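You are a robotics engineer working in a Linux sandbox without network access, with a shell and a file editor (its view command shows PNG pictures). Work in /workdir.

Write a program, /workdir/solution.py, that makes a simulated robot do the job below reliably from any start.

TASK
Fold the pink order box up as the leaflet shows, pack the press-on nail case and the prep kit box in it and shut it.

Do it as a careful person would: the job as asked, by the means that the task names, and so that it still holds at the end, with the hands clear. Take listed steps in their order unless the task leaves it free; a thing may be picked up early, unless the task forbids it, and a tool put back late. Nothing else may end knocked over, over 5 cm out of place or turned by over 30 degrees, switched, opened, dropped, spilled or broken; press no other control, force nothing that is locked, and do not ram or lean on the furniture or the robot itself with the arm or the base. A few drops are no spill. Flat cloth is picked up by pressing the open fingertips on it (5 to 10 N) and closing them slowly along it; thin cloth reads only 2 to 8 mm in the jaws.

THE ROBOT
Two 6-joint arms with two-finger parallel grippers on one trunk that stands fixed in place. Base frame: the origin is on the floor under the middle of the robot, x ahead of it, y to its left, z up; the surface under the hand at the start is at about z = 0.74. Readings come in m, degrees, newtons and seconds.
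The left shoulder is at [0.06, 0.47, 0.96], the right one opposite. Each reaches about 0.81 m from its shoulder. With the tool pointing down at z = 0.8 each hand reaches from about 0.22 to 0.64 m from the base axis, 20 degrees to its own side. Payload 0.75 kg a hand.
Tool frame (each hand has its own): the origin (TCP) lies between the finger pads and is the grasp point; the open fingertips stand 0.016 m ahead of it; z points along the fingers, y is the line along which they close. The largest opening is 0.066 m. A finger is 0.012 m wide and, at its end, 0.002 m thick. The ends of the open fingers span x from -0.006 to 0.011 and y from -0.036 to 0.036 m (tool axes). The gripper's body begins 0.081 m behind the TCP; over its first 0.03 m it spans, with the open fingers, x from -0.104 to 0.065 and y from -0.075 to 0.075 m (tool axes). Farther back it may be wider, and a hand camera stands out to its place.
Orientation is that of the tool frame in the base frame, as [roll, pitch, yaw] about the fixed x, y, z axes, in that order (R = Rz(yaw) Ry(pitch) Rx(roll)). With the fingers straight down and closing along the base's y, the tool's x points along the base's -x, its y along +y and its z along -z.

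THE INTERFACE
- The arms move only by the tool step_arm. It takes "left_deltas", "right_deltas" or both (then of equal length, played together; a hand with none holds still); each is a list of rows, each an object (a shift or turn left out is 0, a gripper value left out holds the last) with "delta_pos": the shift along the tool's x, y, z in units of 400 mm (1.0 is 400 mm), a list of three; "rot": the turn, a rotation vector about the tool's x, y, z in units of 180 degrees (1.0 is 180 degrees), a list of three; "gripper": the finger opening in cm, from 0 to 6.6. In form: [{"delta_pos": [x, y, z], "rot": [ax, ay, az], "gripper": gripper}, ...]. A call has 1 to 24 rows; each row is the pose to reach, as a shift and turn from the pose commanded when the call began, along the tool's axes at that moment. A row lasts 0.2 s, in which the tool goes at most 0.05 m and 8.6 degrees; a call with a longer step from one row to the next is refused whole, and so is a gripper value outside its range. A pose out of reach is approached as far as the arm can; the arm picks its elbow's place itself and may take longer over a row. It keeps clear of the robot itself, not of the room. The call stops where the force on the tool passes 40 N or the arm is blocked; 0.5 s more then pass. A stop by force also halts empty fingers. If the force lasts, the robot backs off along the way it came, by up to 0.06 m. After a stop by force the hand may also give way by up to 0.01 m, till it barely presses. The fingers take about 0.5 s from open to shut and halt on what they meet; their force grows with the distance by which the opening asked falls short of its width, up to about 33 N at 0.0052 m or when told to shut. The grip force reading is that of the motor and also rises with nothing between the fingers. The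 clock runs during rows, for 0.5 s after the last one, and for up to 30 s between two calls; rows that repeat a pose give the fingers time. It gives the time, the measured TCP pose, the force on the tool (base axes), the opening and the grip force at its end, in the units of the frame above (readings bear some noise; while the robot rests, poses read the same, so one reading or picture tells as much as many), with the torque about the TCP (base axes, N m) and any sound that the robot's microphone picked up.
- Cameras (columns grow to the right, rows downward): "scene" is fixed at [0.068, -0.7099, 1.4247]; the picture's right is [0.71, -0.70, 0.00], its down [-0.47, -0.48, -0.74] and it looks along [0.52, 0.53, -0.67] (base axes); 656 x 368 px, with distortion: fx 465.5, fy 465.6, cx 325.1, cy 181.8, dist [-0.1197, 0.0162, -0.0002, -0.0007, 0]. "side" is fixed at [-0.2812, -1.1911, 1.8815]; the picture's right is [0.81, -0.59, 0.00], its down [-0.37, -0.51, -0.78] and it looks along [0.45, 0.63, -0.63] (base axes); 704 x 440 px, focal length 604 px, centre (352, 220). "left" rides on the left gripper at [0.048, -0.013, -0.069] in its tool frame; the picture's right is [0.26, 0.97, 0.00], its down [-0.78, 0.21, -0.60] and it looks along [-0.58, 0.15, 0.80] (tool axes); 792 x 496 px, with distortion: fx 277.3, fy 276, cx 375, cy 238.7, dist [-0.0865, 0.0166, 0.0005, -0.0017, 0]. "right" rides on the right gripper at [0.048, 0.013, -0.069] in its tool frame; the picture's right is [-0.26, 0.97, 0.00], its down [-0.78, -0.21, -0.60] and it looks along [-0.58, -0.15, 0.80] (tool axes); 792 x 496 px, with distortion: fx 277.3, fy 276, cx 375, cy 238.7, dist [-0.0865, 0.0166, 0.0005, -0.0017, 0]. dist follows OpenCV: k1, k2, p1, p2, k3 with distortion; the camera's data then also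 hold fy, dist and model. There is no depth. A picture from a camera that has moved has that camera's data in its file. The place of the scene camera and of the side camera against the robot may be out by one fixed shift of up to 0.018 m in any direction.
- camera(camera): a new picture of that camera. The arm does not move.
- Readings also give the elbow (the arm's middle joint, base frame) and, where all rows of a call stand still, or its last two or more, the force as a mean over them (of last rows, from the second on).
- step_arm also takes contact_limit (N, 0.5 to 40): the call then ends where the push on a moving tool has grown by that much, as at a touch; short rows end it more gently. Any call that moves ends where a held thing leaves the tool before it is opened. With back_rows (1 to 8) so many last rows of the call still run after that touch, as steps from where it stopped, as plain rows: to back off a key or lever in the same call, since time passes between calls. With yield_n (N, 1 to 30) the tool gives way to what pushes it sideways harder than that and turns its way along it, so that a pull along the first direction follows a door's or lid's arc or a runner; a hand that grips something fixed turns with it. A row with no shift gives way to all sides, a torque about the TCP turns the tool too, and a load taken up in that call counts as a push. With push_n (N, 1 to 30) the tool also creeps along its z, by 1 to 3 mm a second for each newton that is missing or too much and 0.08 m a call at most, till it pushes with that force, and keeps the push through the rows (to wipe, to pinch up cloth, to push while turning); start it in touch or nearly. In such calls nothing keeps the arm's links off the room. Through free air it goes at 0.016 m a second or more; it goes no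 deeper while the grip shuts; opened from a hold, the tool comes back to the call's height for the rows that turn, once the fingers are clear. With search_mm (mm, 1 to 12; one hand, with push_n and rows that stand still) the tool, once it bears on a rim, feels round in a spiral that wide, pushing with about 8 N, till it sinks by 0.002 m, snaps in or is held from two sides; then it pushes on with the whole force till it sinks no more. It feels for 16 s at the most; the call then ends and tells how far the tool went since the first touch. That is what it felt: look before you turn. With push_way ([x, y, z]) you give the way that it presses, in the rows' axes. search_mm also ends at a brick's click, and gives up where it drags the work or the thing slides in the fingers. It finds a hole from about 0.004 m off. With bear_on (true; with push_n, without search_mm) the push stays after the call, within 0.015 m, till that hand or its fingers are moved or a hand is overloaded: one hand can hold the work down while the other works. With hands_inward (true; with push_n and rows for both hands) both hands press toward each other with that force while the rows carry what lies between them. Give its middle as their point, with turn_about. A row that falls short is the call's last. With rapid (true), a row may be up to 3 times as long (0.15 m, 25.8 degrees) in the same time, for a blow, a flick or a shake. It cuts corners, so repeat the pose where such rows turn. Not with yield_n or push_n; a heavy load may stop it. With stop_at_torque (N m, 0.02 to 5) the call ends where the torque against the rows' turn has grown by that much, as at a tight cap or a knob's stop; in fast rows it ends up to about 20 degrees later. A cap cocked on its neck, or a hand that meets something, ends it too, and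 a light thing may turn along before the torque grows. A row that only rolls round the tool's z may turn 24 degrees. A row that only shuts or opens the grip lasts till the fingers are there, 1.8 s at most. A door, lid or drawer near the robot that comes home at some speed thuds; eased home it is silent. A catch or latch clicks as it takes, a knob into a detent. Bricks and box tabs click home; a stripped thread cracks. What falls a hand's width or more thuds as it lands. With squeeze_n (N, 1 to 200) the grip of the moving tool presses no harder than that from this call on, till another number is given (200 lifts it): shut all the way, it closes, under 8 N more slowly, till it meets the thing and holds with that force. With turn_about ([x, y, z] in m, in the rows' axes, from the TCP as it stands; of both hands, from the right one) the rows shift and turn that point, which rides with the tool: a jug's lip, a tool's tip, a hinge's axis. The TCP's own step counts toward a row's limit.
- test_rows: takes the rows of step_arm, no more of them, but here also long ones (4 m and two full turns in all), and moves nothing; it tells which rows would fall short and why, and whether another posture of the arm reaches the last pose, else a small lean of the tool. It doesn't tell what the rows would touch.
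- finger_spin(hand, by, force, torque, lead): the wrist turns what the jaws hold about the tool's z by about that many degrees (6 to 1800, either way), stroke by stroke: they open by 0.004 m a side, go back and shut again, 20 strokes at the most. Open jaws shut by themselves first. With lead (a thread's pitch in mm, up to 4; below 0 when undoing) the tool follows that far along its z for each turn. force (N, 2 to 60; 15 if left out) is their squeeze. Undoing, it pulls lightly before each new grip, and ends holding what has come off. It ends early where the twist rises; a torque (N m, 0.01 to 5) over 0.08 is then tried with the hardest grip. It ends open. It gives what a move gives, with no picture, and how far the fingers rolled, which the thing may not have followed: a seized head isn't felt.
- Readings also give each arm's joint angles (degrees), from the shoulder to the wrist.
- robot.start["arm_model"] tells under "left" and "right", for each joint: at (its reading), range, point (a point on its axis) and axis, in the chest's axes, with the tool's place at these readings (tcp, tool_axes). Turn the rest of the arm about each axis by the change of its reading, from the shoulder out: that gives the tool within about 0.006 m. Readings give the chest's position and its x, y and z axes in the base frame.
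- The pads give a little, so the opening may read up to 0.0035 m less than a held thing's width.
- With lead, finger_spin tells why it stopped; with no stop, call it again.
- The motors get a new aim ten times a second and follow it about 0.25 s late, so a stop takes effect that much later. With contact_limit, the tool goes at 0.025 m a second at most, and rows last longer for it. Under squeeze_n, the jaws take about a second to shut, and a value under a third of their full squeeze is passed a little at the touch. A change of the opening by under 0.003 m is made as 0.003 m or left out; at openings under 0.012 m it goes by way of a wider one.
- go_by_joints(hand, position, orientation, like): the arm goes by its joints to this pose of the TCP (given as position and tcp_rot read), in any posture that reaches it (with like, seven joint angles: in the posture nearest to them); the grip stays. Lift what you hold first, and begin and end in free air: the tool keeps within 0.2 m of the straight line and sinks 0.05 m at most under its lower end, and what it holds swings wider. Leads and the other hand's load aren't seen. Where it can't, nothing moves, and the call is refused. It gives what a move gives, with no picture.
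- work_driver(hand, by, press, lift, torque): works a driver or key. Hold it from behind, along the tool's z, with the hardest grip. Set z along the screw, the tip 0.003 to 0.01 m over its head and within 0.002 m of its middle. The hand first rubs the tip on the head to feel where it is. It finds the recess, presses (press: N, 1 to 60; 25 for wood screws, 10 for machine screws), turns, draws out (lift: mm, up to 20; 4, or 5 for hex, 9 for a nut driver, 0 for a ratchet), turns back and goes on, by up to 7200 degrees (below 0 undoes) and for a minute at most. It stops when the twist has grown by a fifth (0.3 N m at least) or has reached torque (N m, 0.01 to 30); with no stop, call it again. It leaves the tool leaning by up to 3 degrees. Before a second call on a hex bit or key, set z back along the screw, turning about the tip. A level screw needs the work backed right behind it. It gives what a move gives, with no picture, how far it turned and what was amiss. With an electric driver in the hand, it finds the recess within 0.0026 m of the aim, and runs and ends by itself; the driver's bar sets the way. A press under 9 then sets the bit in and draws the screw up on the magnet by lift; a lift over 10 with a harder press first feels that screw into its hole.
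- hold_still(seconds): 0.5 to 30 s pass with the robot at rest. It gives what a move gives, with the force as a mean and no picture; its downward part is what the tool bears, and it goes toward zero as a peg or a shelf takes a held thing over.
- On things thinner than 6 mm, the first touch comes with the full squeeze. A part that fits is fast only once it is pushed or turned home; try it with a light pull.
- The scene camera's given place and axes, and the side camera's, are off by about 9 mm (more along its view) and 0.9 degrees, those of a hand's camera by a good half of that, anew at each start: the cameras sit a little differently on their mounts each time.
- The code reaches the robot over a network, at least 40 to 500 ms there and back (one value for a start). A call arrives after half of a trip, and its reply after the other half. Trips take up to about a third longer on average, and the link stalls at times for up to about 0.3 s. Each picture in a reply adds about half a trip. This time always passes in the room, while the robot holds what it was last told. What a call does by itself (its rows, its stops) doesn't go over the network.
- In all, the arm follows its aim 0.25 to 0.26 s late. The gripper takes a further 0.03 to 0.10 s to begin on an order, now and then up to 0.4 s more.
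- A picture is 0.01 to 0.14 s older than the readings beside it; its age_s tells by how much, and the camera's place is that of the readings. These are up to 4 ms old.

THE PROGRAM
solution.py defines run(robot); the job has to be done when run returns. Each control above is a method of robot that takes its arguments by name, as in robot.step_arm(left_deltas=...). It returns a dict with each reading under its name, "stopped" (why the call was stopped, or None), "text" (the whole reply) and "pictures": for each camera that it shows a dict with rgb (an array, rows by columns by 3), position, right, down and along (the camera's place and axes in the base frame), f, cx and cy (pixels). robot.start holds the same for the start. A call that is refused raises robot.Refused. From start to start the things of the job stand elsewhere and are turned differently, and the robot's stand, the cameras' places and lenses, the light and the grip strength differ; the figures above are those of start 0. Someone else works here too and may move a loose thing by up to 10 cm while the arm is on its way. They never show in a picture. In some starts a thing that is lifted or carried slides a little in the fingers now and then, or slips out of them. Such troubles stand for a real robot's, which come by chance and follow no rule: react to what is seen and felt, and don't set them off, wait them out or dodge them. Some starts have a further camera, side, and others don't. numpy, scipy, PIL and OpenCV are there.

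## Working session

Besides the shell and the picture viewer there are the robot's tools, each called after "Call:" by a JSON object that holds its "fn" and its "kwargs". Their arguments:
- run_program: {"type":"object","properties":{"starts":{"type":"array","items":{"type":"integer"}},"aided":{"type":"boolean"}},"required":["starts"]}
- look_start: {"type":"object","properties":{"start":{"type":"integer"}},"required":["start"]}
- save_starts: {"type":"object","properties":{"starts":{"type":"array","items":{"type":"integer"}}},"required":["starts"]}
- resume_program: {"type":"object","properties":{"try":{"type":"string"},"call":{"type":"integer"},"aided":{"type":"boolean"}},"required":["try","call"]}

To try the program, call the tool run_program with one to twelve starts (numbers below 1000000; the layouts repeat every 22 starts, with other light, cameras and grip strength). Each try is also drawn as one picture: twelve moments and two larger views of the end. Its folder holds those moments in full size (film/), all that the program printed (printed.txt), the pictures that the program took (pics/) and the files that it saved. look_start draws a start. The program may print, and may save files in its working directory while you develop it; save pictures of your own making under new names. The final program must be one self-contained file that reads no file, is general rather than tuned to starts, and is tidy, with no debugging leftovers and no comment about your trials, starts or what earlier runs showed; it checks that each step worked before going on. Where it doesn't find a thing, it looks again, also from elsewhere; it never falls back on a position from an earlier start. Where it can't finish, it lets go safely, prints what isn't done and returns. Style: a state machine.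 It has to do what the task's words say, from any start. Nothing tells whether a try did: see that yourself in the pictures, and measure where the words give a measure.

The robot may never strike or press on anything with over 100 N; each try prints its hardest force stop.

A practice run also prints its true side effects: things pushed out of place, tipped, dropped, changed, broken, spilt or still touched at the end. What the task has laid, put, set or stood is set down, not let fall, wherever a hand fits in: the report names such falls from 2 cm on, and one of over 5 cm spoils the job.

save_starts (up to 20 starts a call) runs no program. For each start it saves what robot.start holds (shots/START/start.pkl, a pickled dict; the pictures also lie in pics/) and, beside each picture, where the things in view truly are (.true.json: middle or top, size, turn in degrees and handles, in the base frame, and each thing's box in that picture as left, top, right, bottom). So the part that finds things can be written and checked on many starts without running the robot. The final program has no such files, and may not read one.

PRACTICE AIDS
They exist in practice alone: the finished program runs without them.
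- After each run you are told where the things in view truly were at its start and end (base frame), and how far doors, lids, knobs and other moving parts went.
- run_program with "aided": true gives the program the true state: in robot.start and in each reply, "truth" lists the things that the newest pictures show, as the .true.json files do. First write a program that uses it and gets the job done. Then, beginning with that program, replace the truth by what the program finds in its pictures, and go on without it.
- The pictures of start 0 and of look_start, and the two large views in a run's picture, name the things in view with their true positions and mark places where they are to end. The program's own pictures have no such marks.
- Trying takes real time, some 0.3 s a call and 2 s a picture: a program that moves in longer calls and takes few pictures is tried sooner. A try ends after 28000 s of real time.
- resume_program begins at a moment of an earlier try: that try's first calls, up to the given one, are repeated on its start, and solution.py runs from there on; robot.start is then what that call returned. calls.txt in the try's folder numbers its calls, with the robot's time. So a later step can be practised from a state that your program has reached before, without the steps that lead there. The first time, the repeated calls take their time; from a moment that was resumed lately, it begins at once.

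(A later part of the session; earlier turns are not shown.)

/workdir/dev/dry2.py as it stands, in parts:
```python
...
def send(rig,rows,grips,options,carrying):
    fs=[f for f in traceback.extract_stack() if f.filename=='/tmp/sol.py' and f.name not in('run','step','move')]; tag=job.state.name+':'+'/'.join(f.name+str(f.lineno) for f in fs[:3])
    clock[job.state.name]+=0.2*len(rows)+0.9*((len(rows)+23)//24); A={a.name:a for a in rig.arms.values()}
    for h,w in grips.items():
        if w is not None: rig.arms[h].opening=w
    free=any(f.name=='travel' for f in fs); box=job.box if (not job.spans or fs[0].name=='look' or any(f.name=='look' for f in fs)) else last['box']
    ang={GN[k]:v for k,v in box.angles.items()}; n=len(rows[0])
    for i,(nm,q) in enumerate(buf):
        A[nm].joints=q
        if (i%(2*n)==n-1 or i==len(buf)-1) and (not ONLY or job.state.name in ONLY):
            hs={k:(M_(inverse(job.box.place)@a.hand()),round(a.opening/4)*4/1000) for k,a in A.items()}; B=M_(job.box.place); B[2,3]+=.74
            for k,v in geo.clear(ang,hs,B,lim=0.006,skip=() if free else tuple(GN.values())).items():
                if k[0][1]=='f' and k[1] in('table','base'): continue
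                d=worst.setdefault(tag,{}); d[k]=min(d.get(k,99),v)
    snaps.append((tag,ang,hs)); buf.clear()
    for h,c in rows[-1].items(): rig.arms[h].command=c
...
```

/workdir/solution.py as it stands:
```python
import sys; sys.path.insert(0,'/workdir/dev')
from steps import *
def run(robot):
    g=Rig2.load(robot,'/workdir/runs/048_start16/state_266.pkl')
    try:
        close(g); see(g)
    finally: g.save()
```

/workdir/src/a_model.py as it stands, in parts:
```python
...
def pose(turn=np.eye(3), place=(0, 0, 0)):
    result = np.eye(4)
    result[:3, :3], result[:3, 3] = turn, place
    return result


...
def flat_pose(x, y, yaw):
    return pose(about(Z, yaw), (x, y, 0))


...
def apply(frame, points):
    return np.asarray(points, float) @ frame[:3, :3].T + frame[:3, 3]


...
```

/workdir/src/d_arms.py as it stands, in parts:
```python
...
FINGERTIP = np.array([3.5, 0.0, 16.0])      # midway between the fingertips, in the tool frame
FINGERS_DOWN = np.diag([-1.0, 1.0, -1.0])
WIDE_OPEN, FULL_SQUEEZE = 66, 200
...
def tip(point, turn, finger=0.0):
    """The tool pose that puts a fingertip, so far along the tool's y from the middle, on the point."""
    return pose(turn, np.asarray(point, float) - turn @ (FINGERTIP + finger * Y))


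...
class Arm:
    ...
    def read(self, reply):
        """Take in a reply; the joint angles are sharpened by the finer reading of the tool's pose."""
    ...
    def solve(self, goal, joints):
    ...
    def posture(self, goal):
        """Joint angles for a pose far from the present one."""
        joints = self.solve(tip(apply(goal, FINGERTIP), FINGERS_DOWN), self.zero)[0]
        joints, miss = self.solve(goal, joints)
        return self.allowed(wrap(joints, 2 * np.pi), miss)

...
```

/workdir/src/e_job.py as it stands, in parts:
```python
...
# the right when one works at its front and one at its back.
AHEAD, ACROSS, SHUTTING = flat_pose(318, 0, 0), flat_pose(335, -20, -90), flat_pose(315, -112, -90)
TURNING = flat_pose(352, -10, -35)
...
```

```bash
cd /workdir; python3 - <<'E'
p='/workdir/src/d_arms.py'; s=open(p).read()
s=s.replace("""        joints = self.solve(tip(apply(goal, FINGERTIP), FINGERS_DOWN), self.zero)[0]
        joints, miss = self.solve(goal, joints)""","""        hanging = pose(FINGERS_DOWN, apply(goal, -WRIST * Z) - WRIST * Z)
        joints, miss = self.solve(goal, self.solve(hanging, self.zero)[0])""")
s=s.replace("FINGERS_DOWN = np","WRIST = 200                                 # how far the wrist's centre lies behind the TCP\nFINGERS_DOWN = np")
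open(p,'w').write(s)
p='/workdir/src/e_job.py'; s=open(p).read()
s=s.replace("flat_pose(335, -20, -90)","flat_pose(347, -20, -90)")
open(p,'w').write(s)
E
cd dev; (ONLY="WINGS PACK SHUT TIDY" python3 dry2.py 0 2>&1 | tail -40) & (for s in 15 16 7; do ONLY="SURVEY CLEAR_TABLE FETCH_BLANK" python3 dry2.py $s 2>&1 | tail -8; done > /tmp/o2); wait; cat /tmp/o2
```

```text
{'SURVEY': 7} 7
Traceback (most recent call last):
  File "/workdir/dev/dry2.py", line 52, in <module>
    try: job.run()
         ~~~~~~~^^
  File "/tmp/sol.py", line 938, in run
    self.step()
    ~~~~~~~~~^^
  File "/tmp/sol.py", line 952, in step
    self.state = getattr(self, self.state.name.lower())()
                 ~~~~~~~~~~~~~~~~~~~~~~~~~~~~~~~~~~~~~~^^
  File "/tmp/sol.py", line 1078, in survey
    self.sight_blank([(-30, 190, 170, 45, 165), (-40, 190, 150, 35, 90)])
    ~~~~~~~~~~~~~~~~^^^^^^^^^^^^^^^^^^^^^^^^^^^^^^^^^^^^^^^^^^^^^^^^^^^^^
  File "/tmp/sol.py", line 1062, in sight_blank
    self.rig.travel(goals, 75, dict.fromkeys(NAME, WIDE_OPEN))
    ~~~~~~~~~~~~~~~^^^^^^^^^^^^^^^^^^^^^^^^^^^^^^^^^^^^^^^^^^^
  File "/tmp/sol.py", line 816, in travel
    self.move(paths, grips, pace=42, rest=2)
    ~~~~~~~~~^^^^^^^^^^^^^^^^^^^^^^^^^^^^^^^
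  File "/tmp/sol.py", line 750, in move
    self.send(rows[1:], grips or {}, {} if squeeze is None else {"squeeze_n": squeeze}, carrying)
    ~~~~~~~~~^^^^^^^^^^^^^^^^^^^^^^^^^^^^^^^^^^^^^^^^^^^^^^^^^^^^^^^^^^^^^^^^^^^^^^^^^^^^^^^^^^^^
  File "/workdir/dev/dry2.py", line 32, in send
    snaps.append((tag,ang,hs)); buf.clear()
                          ^^
UnboundLocalError: cannot access local variable 'hs' where it is not associated with a value
    ~~~~~~~~~^^^^^^^^^^^^^^^^^^^^^^^^^^^^^^^
  File "/tmp/sol.py", line 750, in move
    self.send(rows[1:], grips or {}, {} if squeeze is None else {"squeeze_n": squeeze}, carrying)
    ~~~~~~~~~^^^^^^^^^^^^^^^^^^^^^^^^^^^^^^^^^^^^^^^^^^^^^^^^^^^^^^^^^^^^^^^^^^^^^^^^^^^^^^^^^^^^
  File "/workdir/dev/dry2.py", line 32, in send
    snaps.append((tag,ang,hs)); buf.clear()
                          ^^
UnboundLocalError: cannot access local variable 'hs' where it is not associated with a value
    ~~~~~~~~~^^^^^^^^^^^^^^^^^^^^^^^^^^^^^^^
  File "/tmp/sol.py", line 750, in move
    self.send(rows[1:], grips or {}, {} if squeeze is None else {"squeeze_n": squeeze}, carrying)
    ~~~~~~~~~^^^^^^^^^^^^^^^^^^^^^^^^^^^^^^^^^^^^^^^^^^^^^^^^^^^^^^^^^^^^^^^^^^^^^^^^^^^^^^^^^^^^
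  File "/workdir/dev/dry2.py", line 32, in send
    snaps.append((tag,ang,hs)); buf.clear()
                          ^^
UnboundLocalError: cannot access local variable 'hs' where it is not associated with a value
    ~~~~~~~~~^^^^^^^^^^^^^^^^^^^^^^^^^^^^^^^
  File "/tmp/sol.py", line 750, in move
    self.send(rows[1:], grips or {}, {} if squeeze is None else {"squeeze_n": squeeze}, carrying)
    ~~~~~~~~~^^^^^^^^^^^^^^^^^^^^^^^^^^^^^^^^^^^^^^^^^^^^^^^^^^^^^^^^^^^^^^^^^^^^^^^^^^^^^^^^^^^^
  File "/workdir/dev/dry2.py", line 32, in send
    snaps.append((tag,ang,hs)); buf.clear()
                          ^^
UnboundLocalError: cannot access local variable 'hs' where it is not associated with a value
```

```bash
cd /workdir/dev; sed -i 's/n=len(rows\[0\])$/n=len(rows[0]); hs=None/' dry2.py; (ONLY="WINGS PACK SHUT TIDY" python3 dry2.py 0 2>&1 | tail -30|cut -c1-200) & (for s in 15 16 7; do ONLY="SURVEY CLEAR_TABLE FETCH_BLANK" python3 dry2.py $s 2>&1 | tail -4|cut -c1-200; done > /tmp/o2); wait; cat /tmp/o2
```

```text
The box is folded, packed and shut.
WINGS:wings1371/turn_by_front1326/carry1209 lrail:slab=5
WINGS:wings1371/turn_by_front1327/let_go991 lrail:slab=5
SHUT:shut1453/turn_by_front1325/grip_front1319 lf+:front=-1 lf+:inner=-1 lf-:front=-1 lf-:inner=-1 lf+:top=-1
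SHUT:shut1453/turn_by_front1326/carry1209 ldummy:rf-=-4
SHUT:shut1453/turn_by_front1327/let_go991 ldummy:rf-=-4
SHUT:shut1453/turn_by_front1327/let_go992 ldummy:rf-=-4
SHUT:shut1453/turn_by_front1328/look1033 ldummy:rcam=4
SHUT:shut1455/raise_lid1474/reach976 lf+:front=-1 lf-:inner=-1 lf+:top=2 lf-:top=2 lf+:inner=6
{'SURVEY': 14, 'CLEAR_TABLE': 24, 'FETCH_BLANK': 54, 'SIDES': 159, 'EARS': 151, 'FRONT_WALL': 56, 'INNER_WALL': 51, 'BACK_WALL': 58, 'WINGS': 124, 'PACK': 51, 'SHUT': 104, 'TIDY': 43} 890
The box is folded, packed and shut.
{'SURVEY': 15, 'CLEAR_TABLE': 24, 'FETCH_BLANK': 52, 'SIDES': 159, 'EARS': 151, 'FRONT_WALL': 56, 'INNER_WALL': 51, 'BACK_WALL': 58, 'WINGS': 124, 'PACK': 51, 'SHUT': 104, 'TIDY': 42} 886
The box is folded, packed and shut.
{'SURVEY': 14, 'CLEAR_TABLE': 21, 'FETCH_BLANK': 49, 'SIDES': 159, 'EARS': 151, 'FRONT_WALL': 56, 'INNER_WALL': 51, 'BACK_WALL': 58, 'WINGS': 124, 'PACK': 51, 'SHUT': 104, 'TIDY': 40} 878
The box is folded, packed and shut.
{'SURVEY': 14, 'CLEAR_TABLE': 25, 'FETCH_BLANK': 54, 'SIDES': 159, 'EARS': 151, 'FRONT_WALL': 56, 'INNER_WALL': 51, 'BACK_WALL': 58, 'WINGS': 124, 'PACK': 51, 'SHUT': 104, 'TIDY': 43} 890
```

```bash
cd /workdir; ls; ls src dev; wc -l src/*.py; cat dev/build.py
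```

```text
dev
pics
runs
shots
solution.py
src
start0
v.png
v2.png
dev:
__pycache__
an1.py
an2.py
an3.py
an4.py
blank.py
build.py
cam.py
dry.py
dry2.py
fing.py
g2.py
geo.py
geo_fit.py
lib.py
mont.py
o1.py
o10.py
o11.py
o2.py
o3.py
o4.py
o5.py
o6.py
o7.py
o8.py
o9.py
p1.py
rig.py
s1.py
s2.py
steps.py
t1.py
t2.py
t3.py
true_poses.npy
vis.py

src:
a_model.py
b_vision.py
c_things.py
d_arms.py
e_job.py
  194 src/a_model.py
  313 src/b_vision.py
   67 src/c_things.py
  302 src/d_arms.py
  640 src/e_job.py
 1516 total
import sys,glob
def source(dev=False):
    fs=sorted(glob.glob('/workdir/src/[a-y]_*.py'))+(['/workdir/src/z_dev.py'] if dev else [])
    return ''.join(open(f).read() for f in fs)
def load():
    import types; m=types.ModuleType('sol'); sys.modules['sol']=m; open('/tmp/sol.py','w').write(source()); exec(compile(source(),'/tmp/sol.py','exec'),m.__dict__); return m
if __name__=='__main__': open('/workdir/solution.py','w').write(source())
```

```bash
cd /workdir; cat src/a_model.py src/b_vision.py
```

```text
"""Fold the pink order box, pack the nail case and the prep kit in it, and shut it.

Lengths are in mm, angles in degrees (joint angles in radians), forces in N.
Poses are 4 x 4 matrices. The table frame is the robot's base frame, moved up to the table top.
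The box frame lies under the middle of the box's floor: u toward the lid, v to the left, z up.
"""
import copy
import re
from collections import Counter, namedtuple
from enum import Enum

import cv2
import numpy as np
from scipy.optimize import least_squares
from scipy.spatial.transform import Rotation

LEFT, RIGHT = 1, -1
NAME = {LEFT: "left", RIGHT: "right"}
TABLE_TOP = np.array([0.0, 0.0, 740.0])
X, Y, Z = np.eye(3)


class Setback(Exception):
    """A step did not go as planned; it may be tried again after a new look."""


class GiveUp(Exception):
    """The job cannot be finished."""


# ---------------------------------------------------------------- geometry

def sin(angle):
    return np.sin(np.radians(angle))


def cos(angle):
    return np.cos(np.radians(angle))


def wrap(angle, period=360):
    return (angle + period / 2) % period - period / 2


def unit(vector):
    vector = np.asarray(vector, float)
    return vector / (np.linalg.norm(vector, axis=-1, keepdims=True) + 1e-12)


def rotation(vector):
    return cv2.Rodrigues(np.array(vector, float))[0]


def rotvec(matrix):
    return Rotation.from_matrix(matrix).as_rotvec()


def about(axis, angle):
    return rotation(axis * np.radians(angle))


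def pose(turn=np.eye(3), place=(0, 0, 0)):
    result = np.eye(4)
    result[:3, :3], result[:3, 3] = turn, place
    return result


def shift(x=0.0, y=0.0, z=0.0):
    return pose(place=(x, y, z))


def flat_pose(x, y, yaw):
    return pose(about(Z, yaw), (x, y, 0))


def yaw_of(frame):
    return np.degrees(np.arctan2(frame[1, 0], frame[0, 0]))


def pivot(turn, centre):
    return pose(turn, centre - turn @ centre)


def inverse(frame):
    return pose(frame[:3, :3].T, -frame[:3, :3].T @ frame[:3, 3])


def apply(frame, points):
    return np.asarray(points, float) @ frame[:3, :3].T + frame[:3, 3]


def between(first, last, part):
    turn = first[:3, :3] @ rotation(rotvec(first[:3, :3].T @ last[:3, :3]) * part)
    return pose(turn, first[:3, 3] + (last - first)[:3, 3] * part)


def offset(first, last):
    """Shift and rotation vector that lead from one pose to another."""
    return np.r_[(last - first)[:3, 3], rotvec(last[:3, :3] @ first[:3, :3].T)]


def apart(first, last):
    change = offset(first, last)
    return np.linalg.norm(change[:3]), np.degrees(np.linalg.norm(change[3:]))


# ---------------------------------------------------------------- the card

HALF_CARD = 1.25
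Panel = namedtuple("Panel", "parent hinge cuts corners")


def die_cut():
    """The panels of the flat blank. A hinge runs so that a turn about it folds the panel in."""
    def mirror(line):
        return [(u, -v) for u, v in line]

    def across(parent, u, half, cuts=(), corners=()):
        way = np.sign(u)
        return Panel(parent, [(u, way * half), (u, -way * half)],
                     list(cuts) + [mirror(cut) for cut in cuts], list(corners) + mirror(corners))

    panels = {
        "floor": Panel(None, [], [], [(u, v) for u in (-66.7, 66.7) for v in (-86.5, 86.5)]),
        "front wall": across("floor", -66.7, 86.5, [[(-66.7, 89), (-123.6, 89)]]),
        "wall top": across("front wall", -123.6, 84.5, corners=[(-130.3, 84.3)]),
        "inner wall": across("wall top", -130.3, 84.3, [[(-130.3, 84.3), (-186, 82), (-186, 65)],
                                                        [(-189, 64), (-189, 33)], [(-186, 32), (-186, 0)]]),
        "back wall": across("floor", 66.7, 86.5, [[(66.7, 87.5), (123.7, 87.5)]]),
        "lid": across("back wall", 123.7, 82, corners=[(246.9, 82)]),
        "flap": across("lid", 246.9, 76, [[(246.9, 76), (294.5, 66), (294.5, 0)]]),
    }
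    ear = [(63.3, 142.3), (104, 142.3), (122.7, 132.8), (122.7, 90.5), (63.3, 90.5)]
    wing = [(134, 94), (140, 102), (158, 117.5), (184, 131), (222, 131), (238, 83)]
    left = {
        "side": ("floor", [(-63.3, 86.5), (63.3, 86.5)], [(-63.3, 144), (63.3, 144)]),
        "front ear": ("side", [(-63.3, 90.5), (-63.3, 142.3)], [(-u, v) for u, v in ear]),
        "back ear": ("side", [(63.3, 142.3), (63.3, 90.5)], ear),
        "wing": ("lid", [(131.5, 82), (238, 82)], wing),
    }
    for name, (parent, hinge, cut) in left.items():
        prefix = parent == "side"
        panels["left " + name] = Panel("left " * prefix + parent, hinge, [cut], [])
        panels["right " + name] = Panel("right " * prefix + parent, mirror(hinge)[::-1], [mirror(cut)], [])
    return panels


PANELS = die_cut()
HINGES = [name for name in PANELS if name != "floor"]


def on_card(points):
    """Points of the flat blank, in the card's middle plane."""
    return np.c_[np.array(points, float), np.full(len(points), HALF_CARD)]


HINGE_LINES = {name: on_card(PANELS[name].hinge) for name in HINGES}


def panel_frames(angles):
    """For each panel, the motion from its place in the flat blank to its folded place."""
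    frames = {"floor": np.eye(4)}
    for name in HINGES:
        frames[name] = frames[PANELS[name].parent]
        if angles.get(name):
            start, end = HINGE_LINES[name]
            frames[name] = frames[name] @ pivot(about(unit(end - start), angles[name]), start)
    return frames


def card_point(angles, panel, u, v, inward=0.0):
    """Where a point of the flat blank lies in the box frame once the hinges stand at these angles."""
    return apply(panel_frames(angles)[panel], (u, v, HALF_CARD + inward))


class Box:
    """What is known of the box: its place in the table frame and the angle of each hinge."""

    def __init__(self, place):
        self.place = place
        self.angles = dict.fromkeys(HINGES, 0.0)
        self.doubt = dict.fromkeys(HINGES, 0.0)

    def changed(self, angles=(), place=None):
        other = copy.deepcopy(self)
        other.angles.update(angles)
        other.place = self.place if place is None else place
        return other

    def frames(self):
        return self.place @ np.array(list(panel_frames(self.angles).values()))

    def point(self, panel, u, v):
        return card_point(self.angles, panel, u, v)


# ---------------------------------------------------------------- pictures

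class View:
    """A picture, the pose of its camera in the table frame and how far that pose may be out."""

    def __init__(self, picture, slack=(9.0, 1.0)):
        self.focal = np.array([picture["f"], picture.get("fy", picture["f"])])
        self.centre = np.array([picture["cx"], picture["cy"]])
        self.distortion = picture.get("dist", np.zeros(5))
        axes = np.column_stack([picture["right"], picture["down"], picture["along"]])
        self.camera = pose(Rotation.from_matrix(axes).as_matrix(), np.array(picture["position"]) * 1000 - TABLE_TOP)
        self.slack = slack
        self.colour = cv2.GaussianBlur(np.asarray(picture["rgb"], np.float32), (0, 0), 0.6)
        self.light = self.colour.mean(2)
        self.red = self.colour[..., 0] - self.colour[..., 1]
        self.pink = self.red / (3 * self.light + 20)

    def moved(self, camera):
        other = copy.copy(self)
        other.camera = camera
        return other

    def project(self, points):
        """Pixels of the points, and which of them lie in the picture."""
        local = apply(inverse(self.camera), points)
        x, y = np.moveaxis(local[..., :2] / np.maximum(local[..., 2:], 1e-3), -1, 0)
        k1, k2, p1, p2, k3 = self.distortion
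        r2 = np.minimum(x * x + y * y, 4)
        gain = 1 + r2 * (k1 + r2 * (k2 + r2 * k3))
        pixels = np.stack([x * gain + 2 * p1 * x * y + p2 * (r2 + 2 * x * x),
                           y * gain + 2 * p2 * x * y + p1 * (r2 + 2 * y * y)], -1) * self.focal + self.centre
        inside = (pixels > 4).all(-1) & (pixels < np.array(self.light.shape[::-1]) - 5).all(-1)
        return pixels, inside & (r2 < 4) & (local[..., 2] > 15)

    def slopes(self, points, normals):
        """How far each point's pixel moves along its normal for a mm along each axis."""
        pixels = self.project(points[:, None] + np.vstack([np.zeros(3), np.eye(3) * 0.1]))[0]
        return np.einsum("pak,pk->pa", pixels[:, 1:] - pixels[:, :1], normals) / 0.1

    @staticmethod
    def sample(image, pixels):
        pixels = np.clip(pixels, -9, 9999).astype(np.float32)
        return cv2.remap(image, pixels, None, cv2.INTER_LINEAR, borderMode=cv2.BORDER_REPLICATE)

    def plan(self, image, grid, height=0.0):
        """The image as seen from straight above on a level plane; zero where it shows nothing."""
        pixels, inside = self.project(grid.points(height))
        return (self.sample(image, pixels).T * inside.T).T


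class Grid:
    """A raster on the table: columns along x, rows along y."""

    def __init__(self, centre, reach, cell):
        self.cell = cell
        self.middle = int(reach / cell)
        self.corner = np.array(centre[:2], float) - self.middle * cell
        self.shape = (2 * self.middle + 1,) * 2

    def points(self, height):
        rows, columns = np.indices(self.shape)
        return np.dstack([self.corner[0] + columns * self.cell, self.corner[1] + rows * self.cell,
                          np.full(self.shape, height)])

    def paint(self, canvas, polygon, value):
        cells = np.round((polygon[:, :2] - self.corner) / self.cell * 16).astype(np.int32)
        cv2.fillConvexPoly(canvas, cells, value, shift=4)

    def slide(self, evidence, pattern, reach):
        """Match of the pattern with the evidence for every shift up to reach."""
        margin = int(reach / self.cell)
        padded = cv2.copyMakeBorder(evidence, *[margin] * 4, cv2.BORDER_CONSTANT, value=0)
        return cv2.matchTemplate(padded, pattern, cv2.TM_CCORR)

    def peak(self, match):
        """The best match and its shift."""
        _, best, _, cell = cv2.minMaxLoc(match)
        return best, (np.array(cell) - np.array(match.shape[::-1]) // 2) * self.cell


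def summit(scores, steps):
    """Height and place, finer than a step, of the highest score in each row."""
    rows = np.arange(len(scores))
    best = np.clip(scores.argmax(1), 1, scores.shape[1] - 2)
    before, top, after = (scores[rows, best + k] for k in (-1, 0, 1))
    fine = np.clip((before - after) / np.minimum(before - 2 * top + after, -1e-6), -1, 1)
    return top, steps[best] + fine * (steps[1] - steps[0]) / 2


def camera_mount(view, mount, opening):
    """The hand camera's pose in the tool frame, corrected by where it sees the fingertips."""
    points, ways, signs = [], [], []
    for side in (1, -1):
        near, far, outer = (np.array([x, side * (opening / 2 + y), 16])
                            for x, y in ((8.3, -0.44), (-1.35, -0.44), (8.3, 1.8)))
        for start, way, parts, sign in ((near, far - near, (0.2, 0.8), side),
                                        (outer, np.array([0.207, 0.415 * side, -1]), (2, 22), -side),
                                        (far, np.array([-0.35, 0.094 * side, -1]), (2, 22), side)):
            points += [start + way * part for part in np.linspace(*parts, 8)]
            ways += [way] * 8
            signs += [sign] * 8
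    points = np.array(points)
    view = view.moved(mount)
    along = unit(view.project(points + 0.01 * np.array(ways))[0] - view.project(points)[0])
    normals = along[:, ::-1] * [-1, 1] * np.array(signs)[:, None]

    shifts = np.stack(np.meshgrid(*[np.arange(-10, 10.1, 0.8)] * 3), -1).reshape(-1, 3)
    pixels = view.project(points - shifts[:, None])[0]
    brightness = np.log(view.light + 15)
    contrast = view.sample(brightness, pixels + 2 * normals) - view.sample(brightness, pixels - 2 * normals)
    mount = shift(*shifts[np.clip(contrast, -0.2, 0.7).mean(1).argmax()]) @ mount
    steps = np.arange(-5, 5.01, 0.25)
    for _ in range(4):
        view = view.moved(mount)
        profile = view.sample(view.light, view.project(points)[0][:, None] + normals[:, None] * steps[:, None])
        height, miss = summit(profile[:, 8:] - profile[:, :-8], steps[4:-4])
        slopes = -view.slopes(points, normals)
        weighted = slopes.T * (height > 15) / (1 + (miss / 0.8) ** 2)
        mount = shift(*np.linalg.solve(weighted @ slopes + 0.01 * np.eye(3), weighted @ miss)) @ mount
    return mount, (height > 15).mean()


# ---------------------------------------------------------------- seeing the box

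class Outline:
    """Points along the card's cut edges and folds, and the panels as screens that hide them."""

    def __init__(self):
        names = list(PANELS)
        self.polygons, rows = [], []
        self.borders = np.tile([0.0, 0.0, -1.0], (len(names), 8, 1))
        self.moves = np.zeros((len(names), len(HINGES)), bool)
        for index, (name, panel) in enumerate(PANELS.items()):
            corners = np.array(panel.hinge + panel.corners + sum(panel.cuts, []), np.float32)
            hull = cv2.convexHull(corners)[:, 0].astype(float)
            middle = hull.mean(0)
            self.polygons.append(on_card(hull))
            for k, (start, end) in enumerate(zip(hull, np.roll(hull, 1, 0))):
                out = self.outward(start, end, middle)
                self.borders[index, k] = *out, -out @ start
            lines = [(pair, index) for cut in panel.cuts for pair in zip(cut, cut[1:])]
            if panel.parent:
                parent = names.index(panel.parent)
                self.moves[index] = self.moves[parent]
                self.moves[index, index - 1] = True
                lines.append((panel.hinge, parent))
            for line, neighbour in lines:
                start, end = np.array(line, float)
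                length = np.linalg.norm(end - start)
                for distance in np.linspace(3, length - 3, int(length / 6) + 1) if length > 12 else ():
                    rows.append((start + (end - start) * distance / length,
                                 self.outward(start, end, middle), index, neighbour))
        places, outs, self.panel, self.neighbour = map(np.array, zip(*rows))
        self.points, self.outs = on_card(places), np.c_[outs, np.zeros(len(outs))]
        self.fold = self.panel != self.neighbour
        self.fluted = ~self.fold & (np.abs(self.outs[:, 1]) > 0.3)     # these edges show the pale core

    @staticmethod
    def outward(start, end, middle):
        normal = unit((end - start)[::-1] * [1, -1])
        return normal * np.sign(normal @ (start - middle))

    def hidden(self, frames, eye, points, chosen):
        turns, places = frames[:, :3, :3], frames[:, None, :3, 3]
        ends, start = (points - places) @ turns, (eye - places) @ turns
        part = (HALF_CARD - start[..., 2]) / (ends[..., 2] - start[..., 2] + 1e-9)
        hits = start + (ends - start) * part[..., None]
        hits[..., 2] = 1
        within = (hits @ self.borders.transpose(0, 2, 1)).max(2) < 0
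        return (within & (part > 0) & ((1 - part) * np.linalg.norm(points - eye, axis=1) > 2 + self.fold[chosen])).any(0)

    def trace(self, view, frames, steps, chosen):
        """Score, at these steps across each visible edge point, how much the picture looks like that edge."""
        turns = frames[self.panel[chosen], :3, :3]
        points = np.einsum("pij,pj->pi", turns, self.points[chosen]) + frames[self.panel[chosen], :3, 3]
        eye = view.camera[:3, 3]
        pixels, inside = view.project(points)
        seen = inside & ~self.hidden(frames, eye, points, chosen)
        chosen, turns, points, pixels = chosen[seen], turns[seen], points[seen], pixels[seen]
        if not len(chosen):
            return chosen, points, pixels, pixels, np.zeros((0, len(steps)))
        outs, faces = np.einsum("pij,pj->pi", turns, self.outs[chosen]), turns[:, :, 2]
        along = unit(view.project(points + np.cross(faces, outs))[0] - pixels)
        normals = along[:, ::-1] * [-1, 1]
        slopes = view.slopes(points, normals)
        sign = np.where((slopes * outs).sum(1) < 0, -1, 1)[:, None]
        normals, slopes = normals * sign, slopes * sign

        fold, fluted = self.fold[chosen], self.fluted[chosen]
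        others = np.einsum("pij,pj->pi", frames[self.neighbour[chosen], :3, :3], self.outs[chosen])
        facing = np.sign(((eye - points) * faces).sum(1))
        crease = fold & ((others * outs).sum(1) > cos(15)) & (facing > 0)
        rim = ~fold | ((slopes * others).sum(1) < 0)
        surface = HALF_CARD * facing * (slopes * faces).sum(1)
        start = np.select([crease | fluted, fold], [surface, HALF_CARD * np.linalg.norm(slopes, axis=1)], np.abs(surface))

        def across(image, distance, origin=start):
            return view.sample(image, pixels[:, None] + normals[:, None] * (origin[:, None] + steps + distance)[..., None])

        inner, outer = across(view.pink, -3), across(view.pink, 4)
        drop = (across(view.red, -1) - across(view.red, 1)) * (inner > 0.07) * (outer < 0.05) * (across(view.light, 4) > 32)
        flanks = np.minimum(inner, outer)
        core = 250 * (flanks - across(view.pink, 0, 0 * start)) * (flanks > 0.07)
        groove = 3 * ((across(view.light, -3) + across(view.light, 3)) / 2 - across(view.light, 0)) * (flanks > 0.07)
        scores = np.maximum.reduce([drop * rim[:, None], core * fluted[:, None], groove * crease[:, None]])
        keep = rim | crease
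        return chosen[keep], points[keep], pixels[keep], normals[keep], scores[keep]


OUTLINE = Outline()
EVERY_POINT = np.arange(len(OUTLINE.points))
Fit = namedtuple("Fit", "box views support certainty")


def locate_box(views, box, reach, turn):
    """Shift and turn the box on the table to where its silhouette covers the most pink."""
    grid = Grid(box.place[:3, 3], 340 + reach, 4.0)
    plans = [view.plan((np.clip((view.pink - 0.055) / 0.02, -1, 1) * (view.light > 25)).astype(np.float32), grid)
             for view in views]
    best = (-np.inf, box)
    for yaw in np.arange(-turn, turn + 1, 3):
        turned = box.changed(place=box.place @ flat_pose(0, 0, yaw))
        polygons = [apply(frame, polygon) for frame, polygon in zip(turned.frames(), OUTLINE.polygons)]
        match = 0
        for view, plan in zip(views, plans):
            eye, pattern = view.camera[:3, 3], np.zeros(grid.shape, np.float32)
            for polygon in polygons:
                grid.paint(pattern, eye + (polygon - eye) * eye[2] / np.maximum(eye[2] - polygon[:, 2:], 20), 1)
            match = match + grid.slide(plan, pattern, reach)
        score, move = grid.peak(match)
        if score > best[0]:
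            best = (score, turned.changed(place=shift(*move) @ turned.place))
    return best[1]


def support(views, box, chosen=EVERY_POINT, blur=1.5):
    """How many of the chosen edge points the pictures bear out."""
    frames, steps = box.frames(), np.linspace(-blur, blur, 5)
    scores = [OUTLINE.trace(view, frames, steps, chosen)[4] for view in views]
    return sum(np.clip((score.max(1) - 5) / 15, 0, 1).sum() for score in scores)


def search_hinge(views, box, name, span):
    """Try one hinge at all angles within the span."""
    chosen = EVERY_POINT[OUTLINE.moves[OUTLINE.panel, HINGES.index(name)]]
    angles = np.arange(span[0], span[1] + 1, 2.5)
    scores = [support(views, box.changed({name: angle}), chosen, 2.0) - 0.03 * abs(angle - box.angles[name])
              for angle in angles]
    return box.changed({name: angles[np.argmax(scores)]})


def refine_box(views, box, reaches, place_slack=(15, 5), hinge_slack=4.0, lifted=False):
    """Fit the box's pose and hinges, and small corrections of the cameras, to the edges nearby."""
    def spread(millimetres, degrees):
        return [millimetres] * 3 + [np.radians(degrees)] * 3

    slack = np.array(spread(*place_slack) + [np.radians(hinge_slack)] * len(HINGES)
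                     + sum((spread(*view.slack) for view in views), []))
    if not lifted:
        slack[2:5] = 0.2, 0.001, 0.001
    total, first_camera = np.zeros(len(slack)), 6 + len(HINGES)
    for reach in reaches:
        frames, steps = box.frames(), np.arange(-reach, reach + 0.01, 0.5)
        lines = np.array([apply(frame, HINGE_LINES[name]) for frame, name in zip(frames[1:], HINGES)])
        axes = unit(lines[:, 1] - lines[:, 0])
        slopes, misses = [], []
        for index, view in enumerate(views):
            chosen, points, _, normals, scores = OUTLINE.trace(view, frames, steps, EVERY_POINT)
            height, miss = summit(scores, steps)
            good = (height > 9) & ((reach <= 12) | ~OUTLINE.fold[chosen])
            chosen, points, slope = chosen[good], points[good], view.slopes(points, normals)[good]
            rows = np.zeros((len(points), len(slack)))
            rows[:, :6] = np.c_[slope, np.cross(points - box.place[:3, 3], slope)]
            rows[:, 6:first_camera] = (np.einsum("phk,pk->ph", np.cross(axes, points[:, None] - lines[:, 0]), slope)
                                       * OUTLINE.moves[OUTLINE.panel[chosen]])
            rows[:, first_camera + 6 * index:][:, :6] = -np.c_[slope, np.cross(points - view.camera[:3, 3], slope)]
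            slopes.append(rows)
            misses.append(miss[good])
        slopes, misses, step = np.vstack(slopes), np.concatenate(misses), np.zeros(len(slack))
        noise = max(reach / 3, 1.5)
        for scale in (4, 2, 1, 1):
            weighted = slopes.T / (1 + ((misses - slopes @ step) / (scale * noise / 2)) ** 2) / noise ** 2
            certainty = weighted @ slopes + np.diag(slack ** -2)
            step = np.linalg.solve(certainty, weighted @ misses - total / slack ** 2)
        total += step

        def corrected(frame, change):
            return pose(rotation(change[3:6]) @ frame[:3, :3], frame[:3, 3] + change[:3])

        turned = {name: box.angles[name] + np.degrees(change) for name, change in zip(HINGES, step[6:])}
        box = box.changed(turned, corrected(box.place, step))
        views = [view.moved(corrected(view.camera, step[first_camera + 6 * index:])) for index, view in enumerate(views)]
    box.doubt = dict(zip(HINGES, np.degrees(np.sqrt(np.diag(np.linalg.inv(certainty))[6:]))))
    return Fit(box, views, support(views, box), weighted @ slopes)


def height_of(box):
    return max(apply(frame, polygon)[:, 2].max() for frame, polygon in zip(box.frames(), OUTLINE.polygons))


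def recognise_box(views, box, spans):
    """The box as the pictures show it, or None. The spans give the range of each hinge that may have turned far."""
    def fit_from(guess):
        guess = guess.changed(place=refine_box(views, guess, (20, 12, 8), hinge_slack=1.0).box.place)
        for name, span in spans.items():
            guess = search_hinge(views, guess, name, span)
        return refine_box(views, guess, (8, 5, 4, 3))

    fits = [fit_from(box), fit_from(locate_box(views, box, 120, 15))]
    best = max(fits, key=lambda fit: fit.support)
    return best.box if best.support > 80 else None
```

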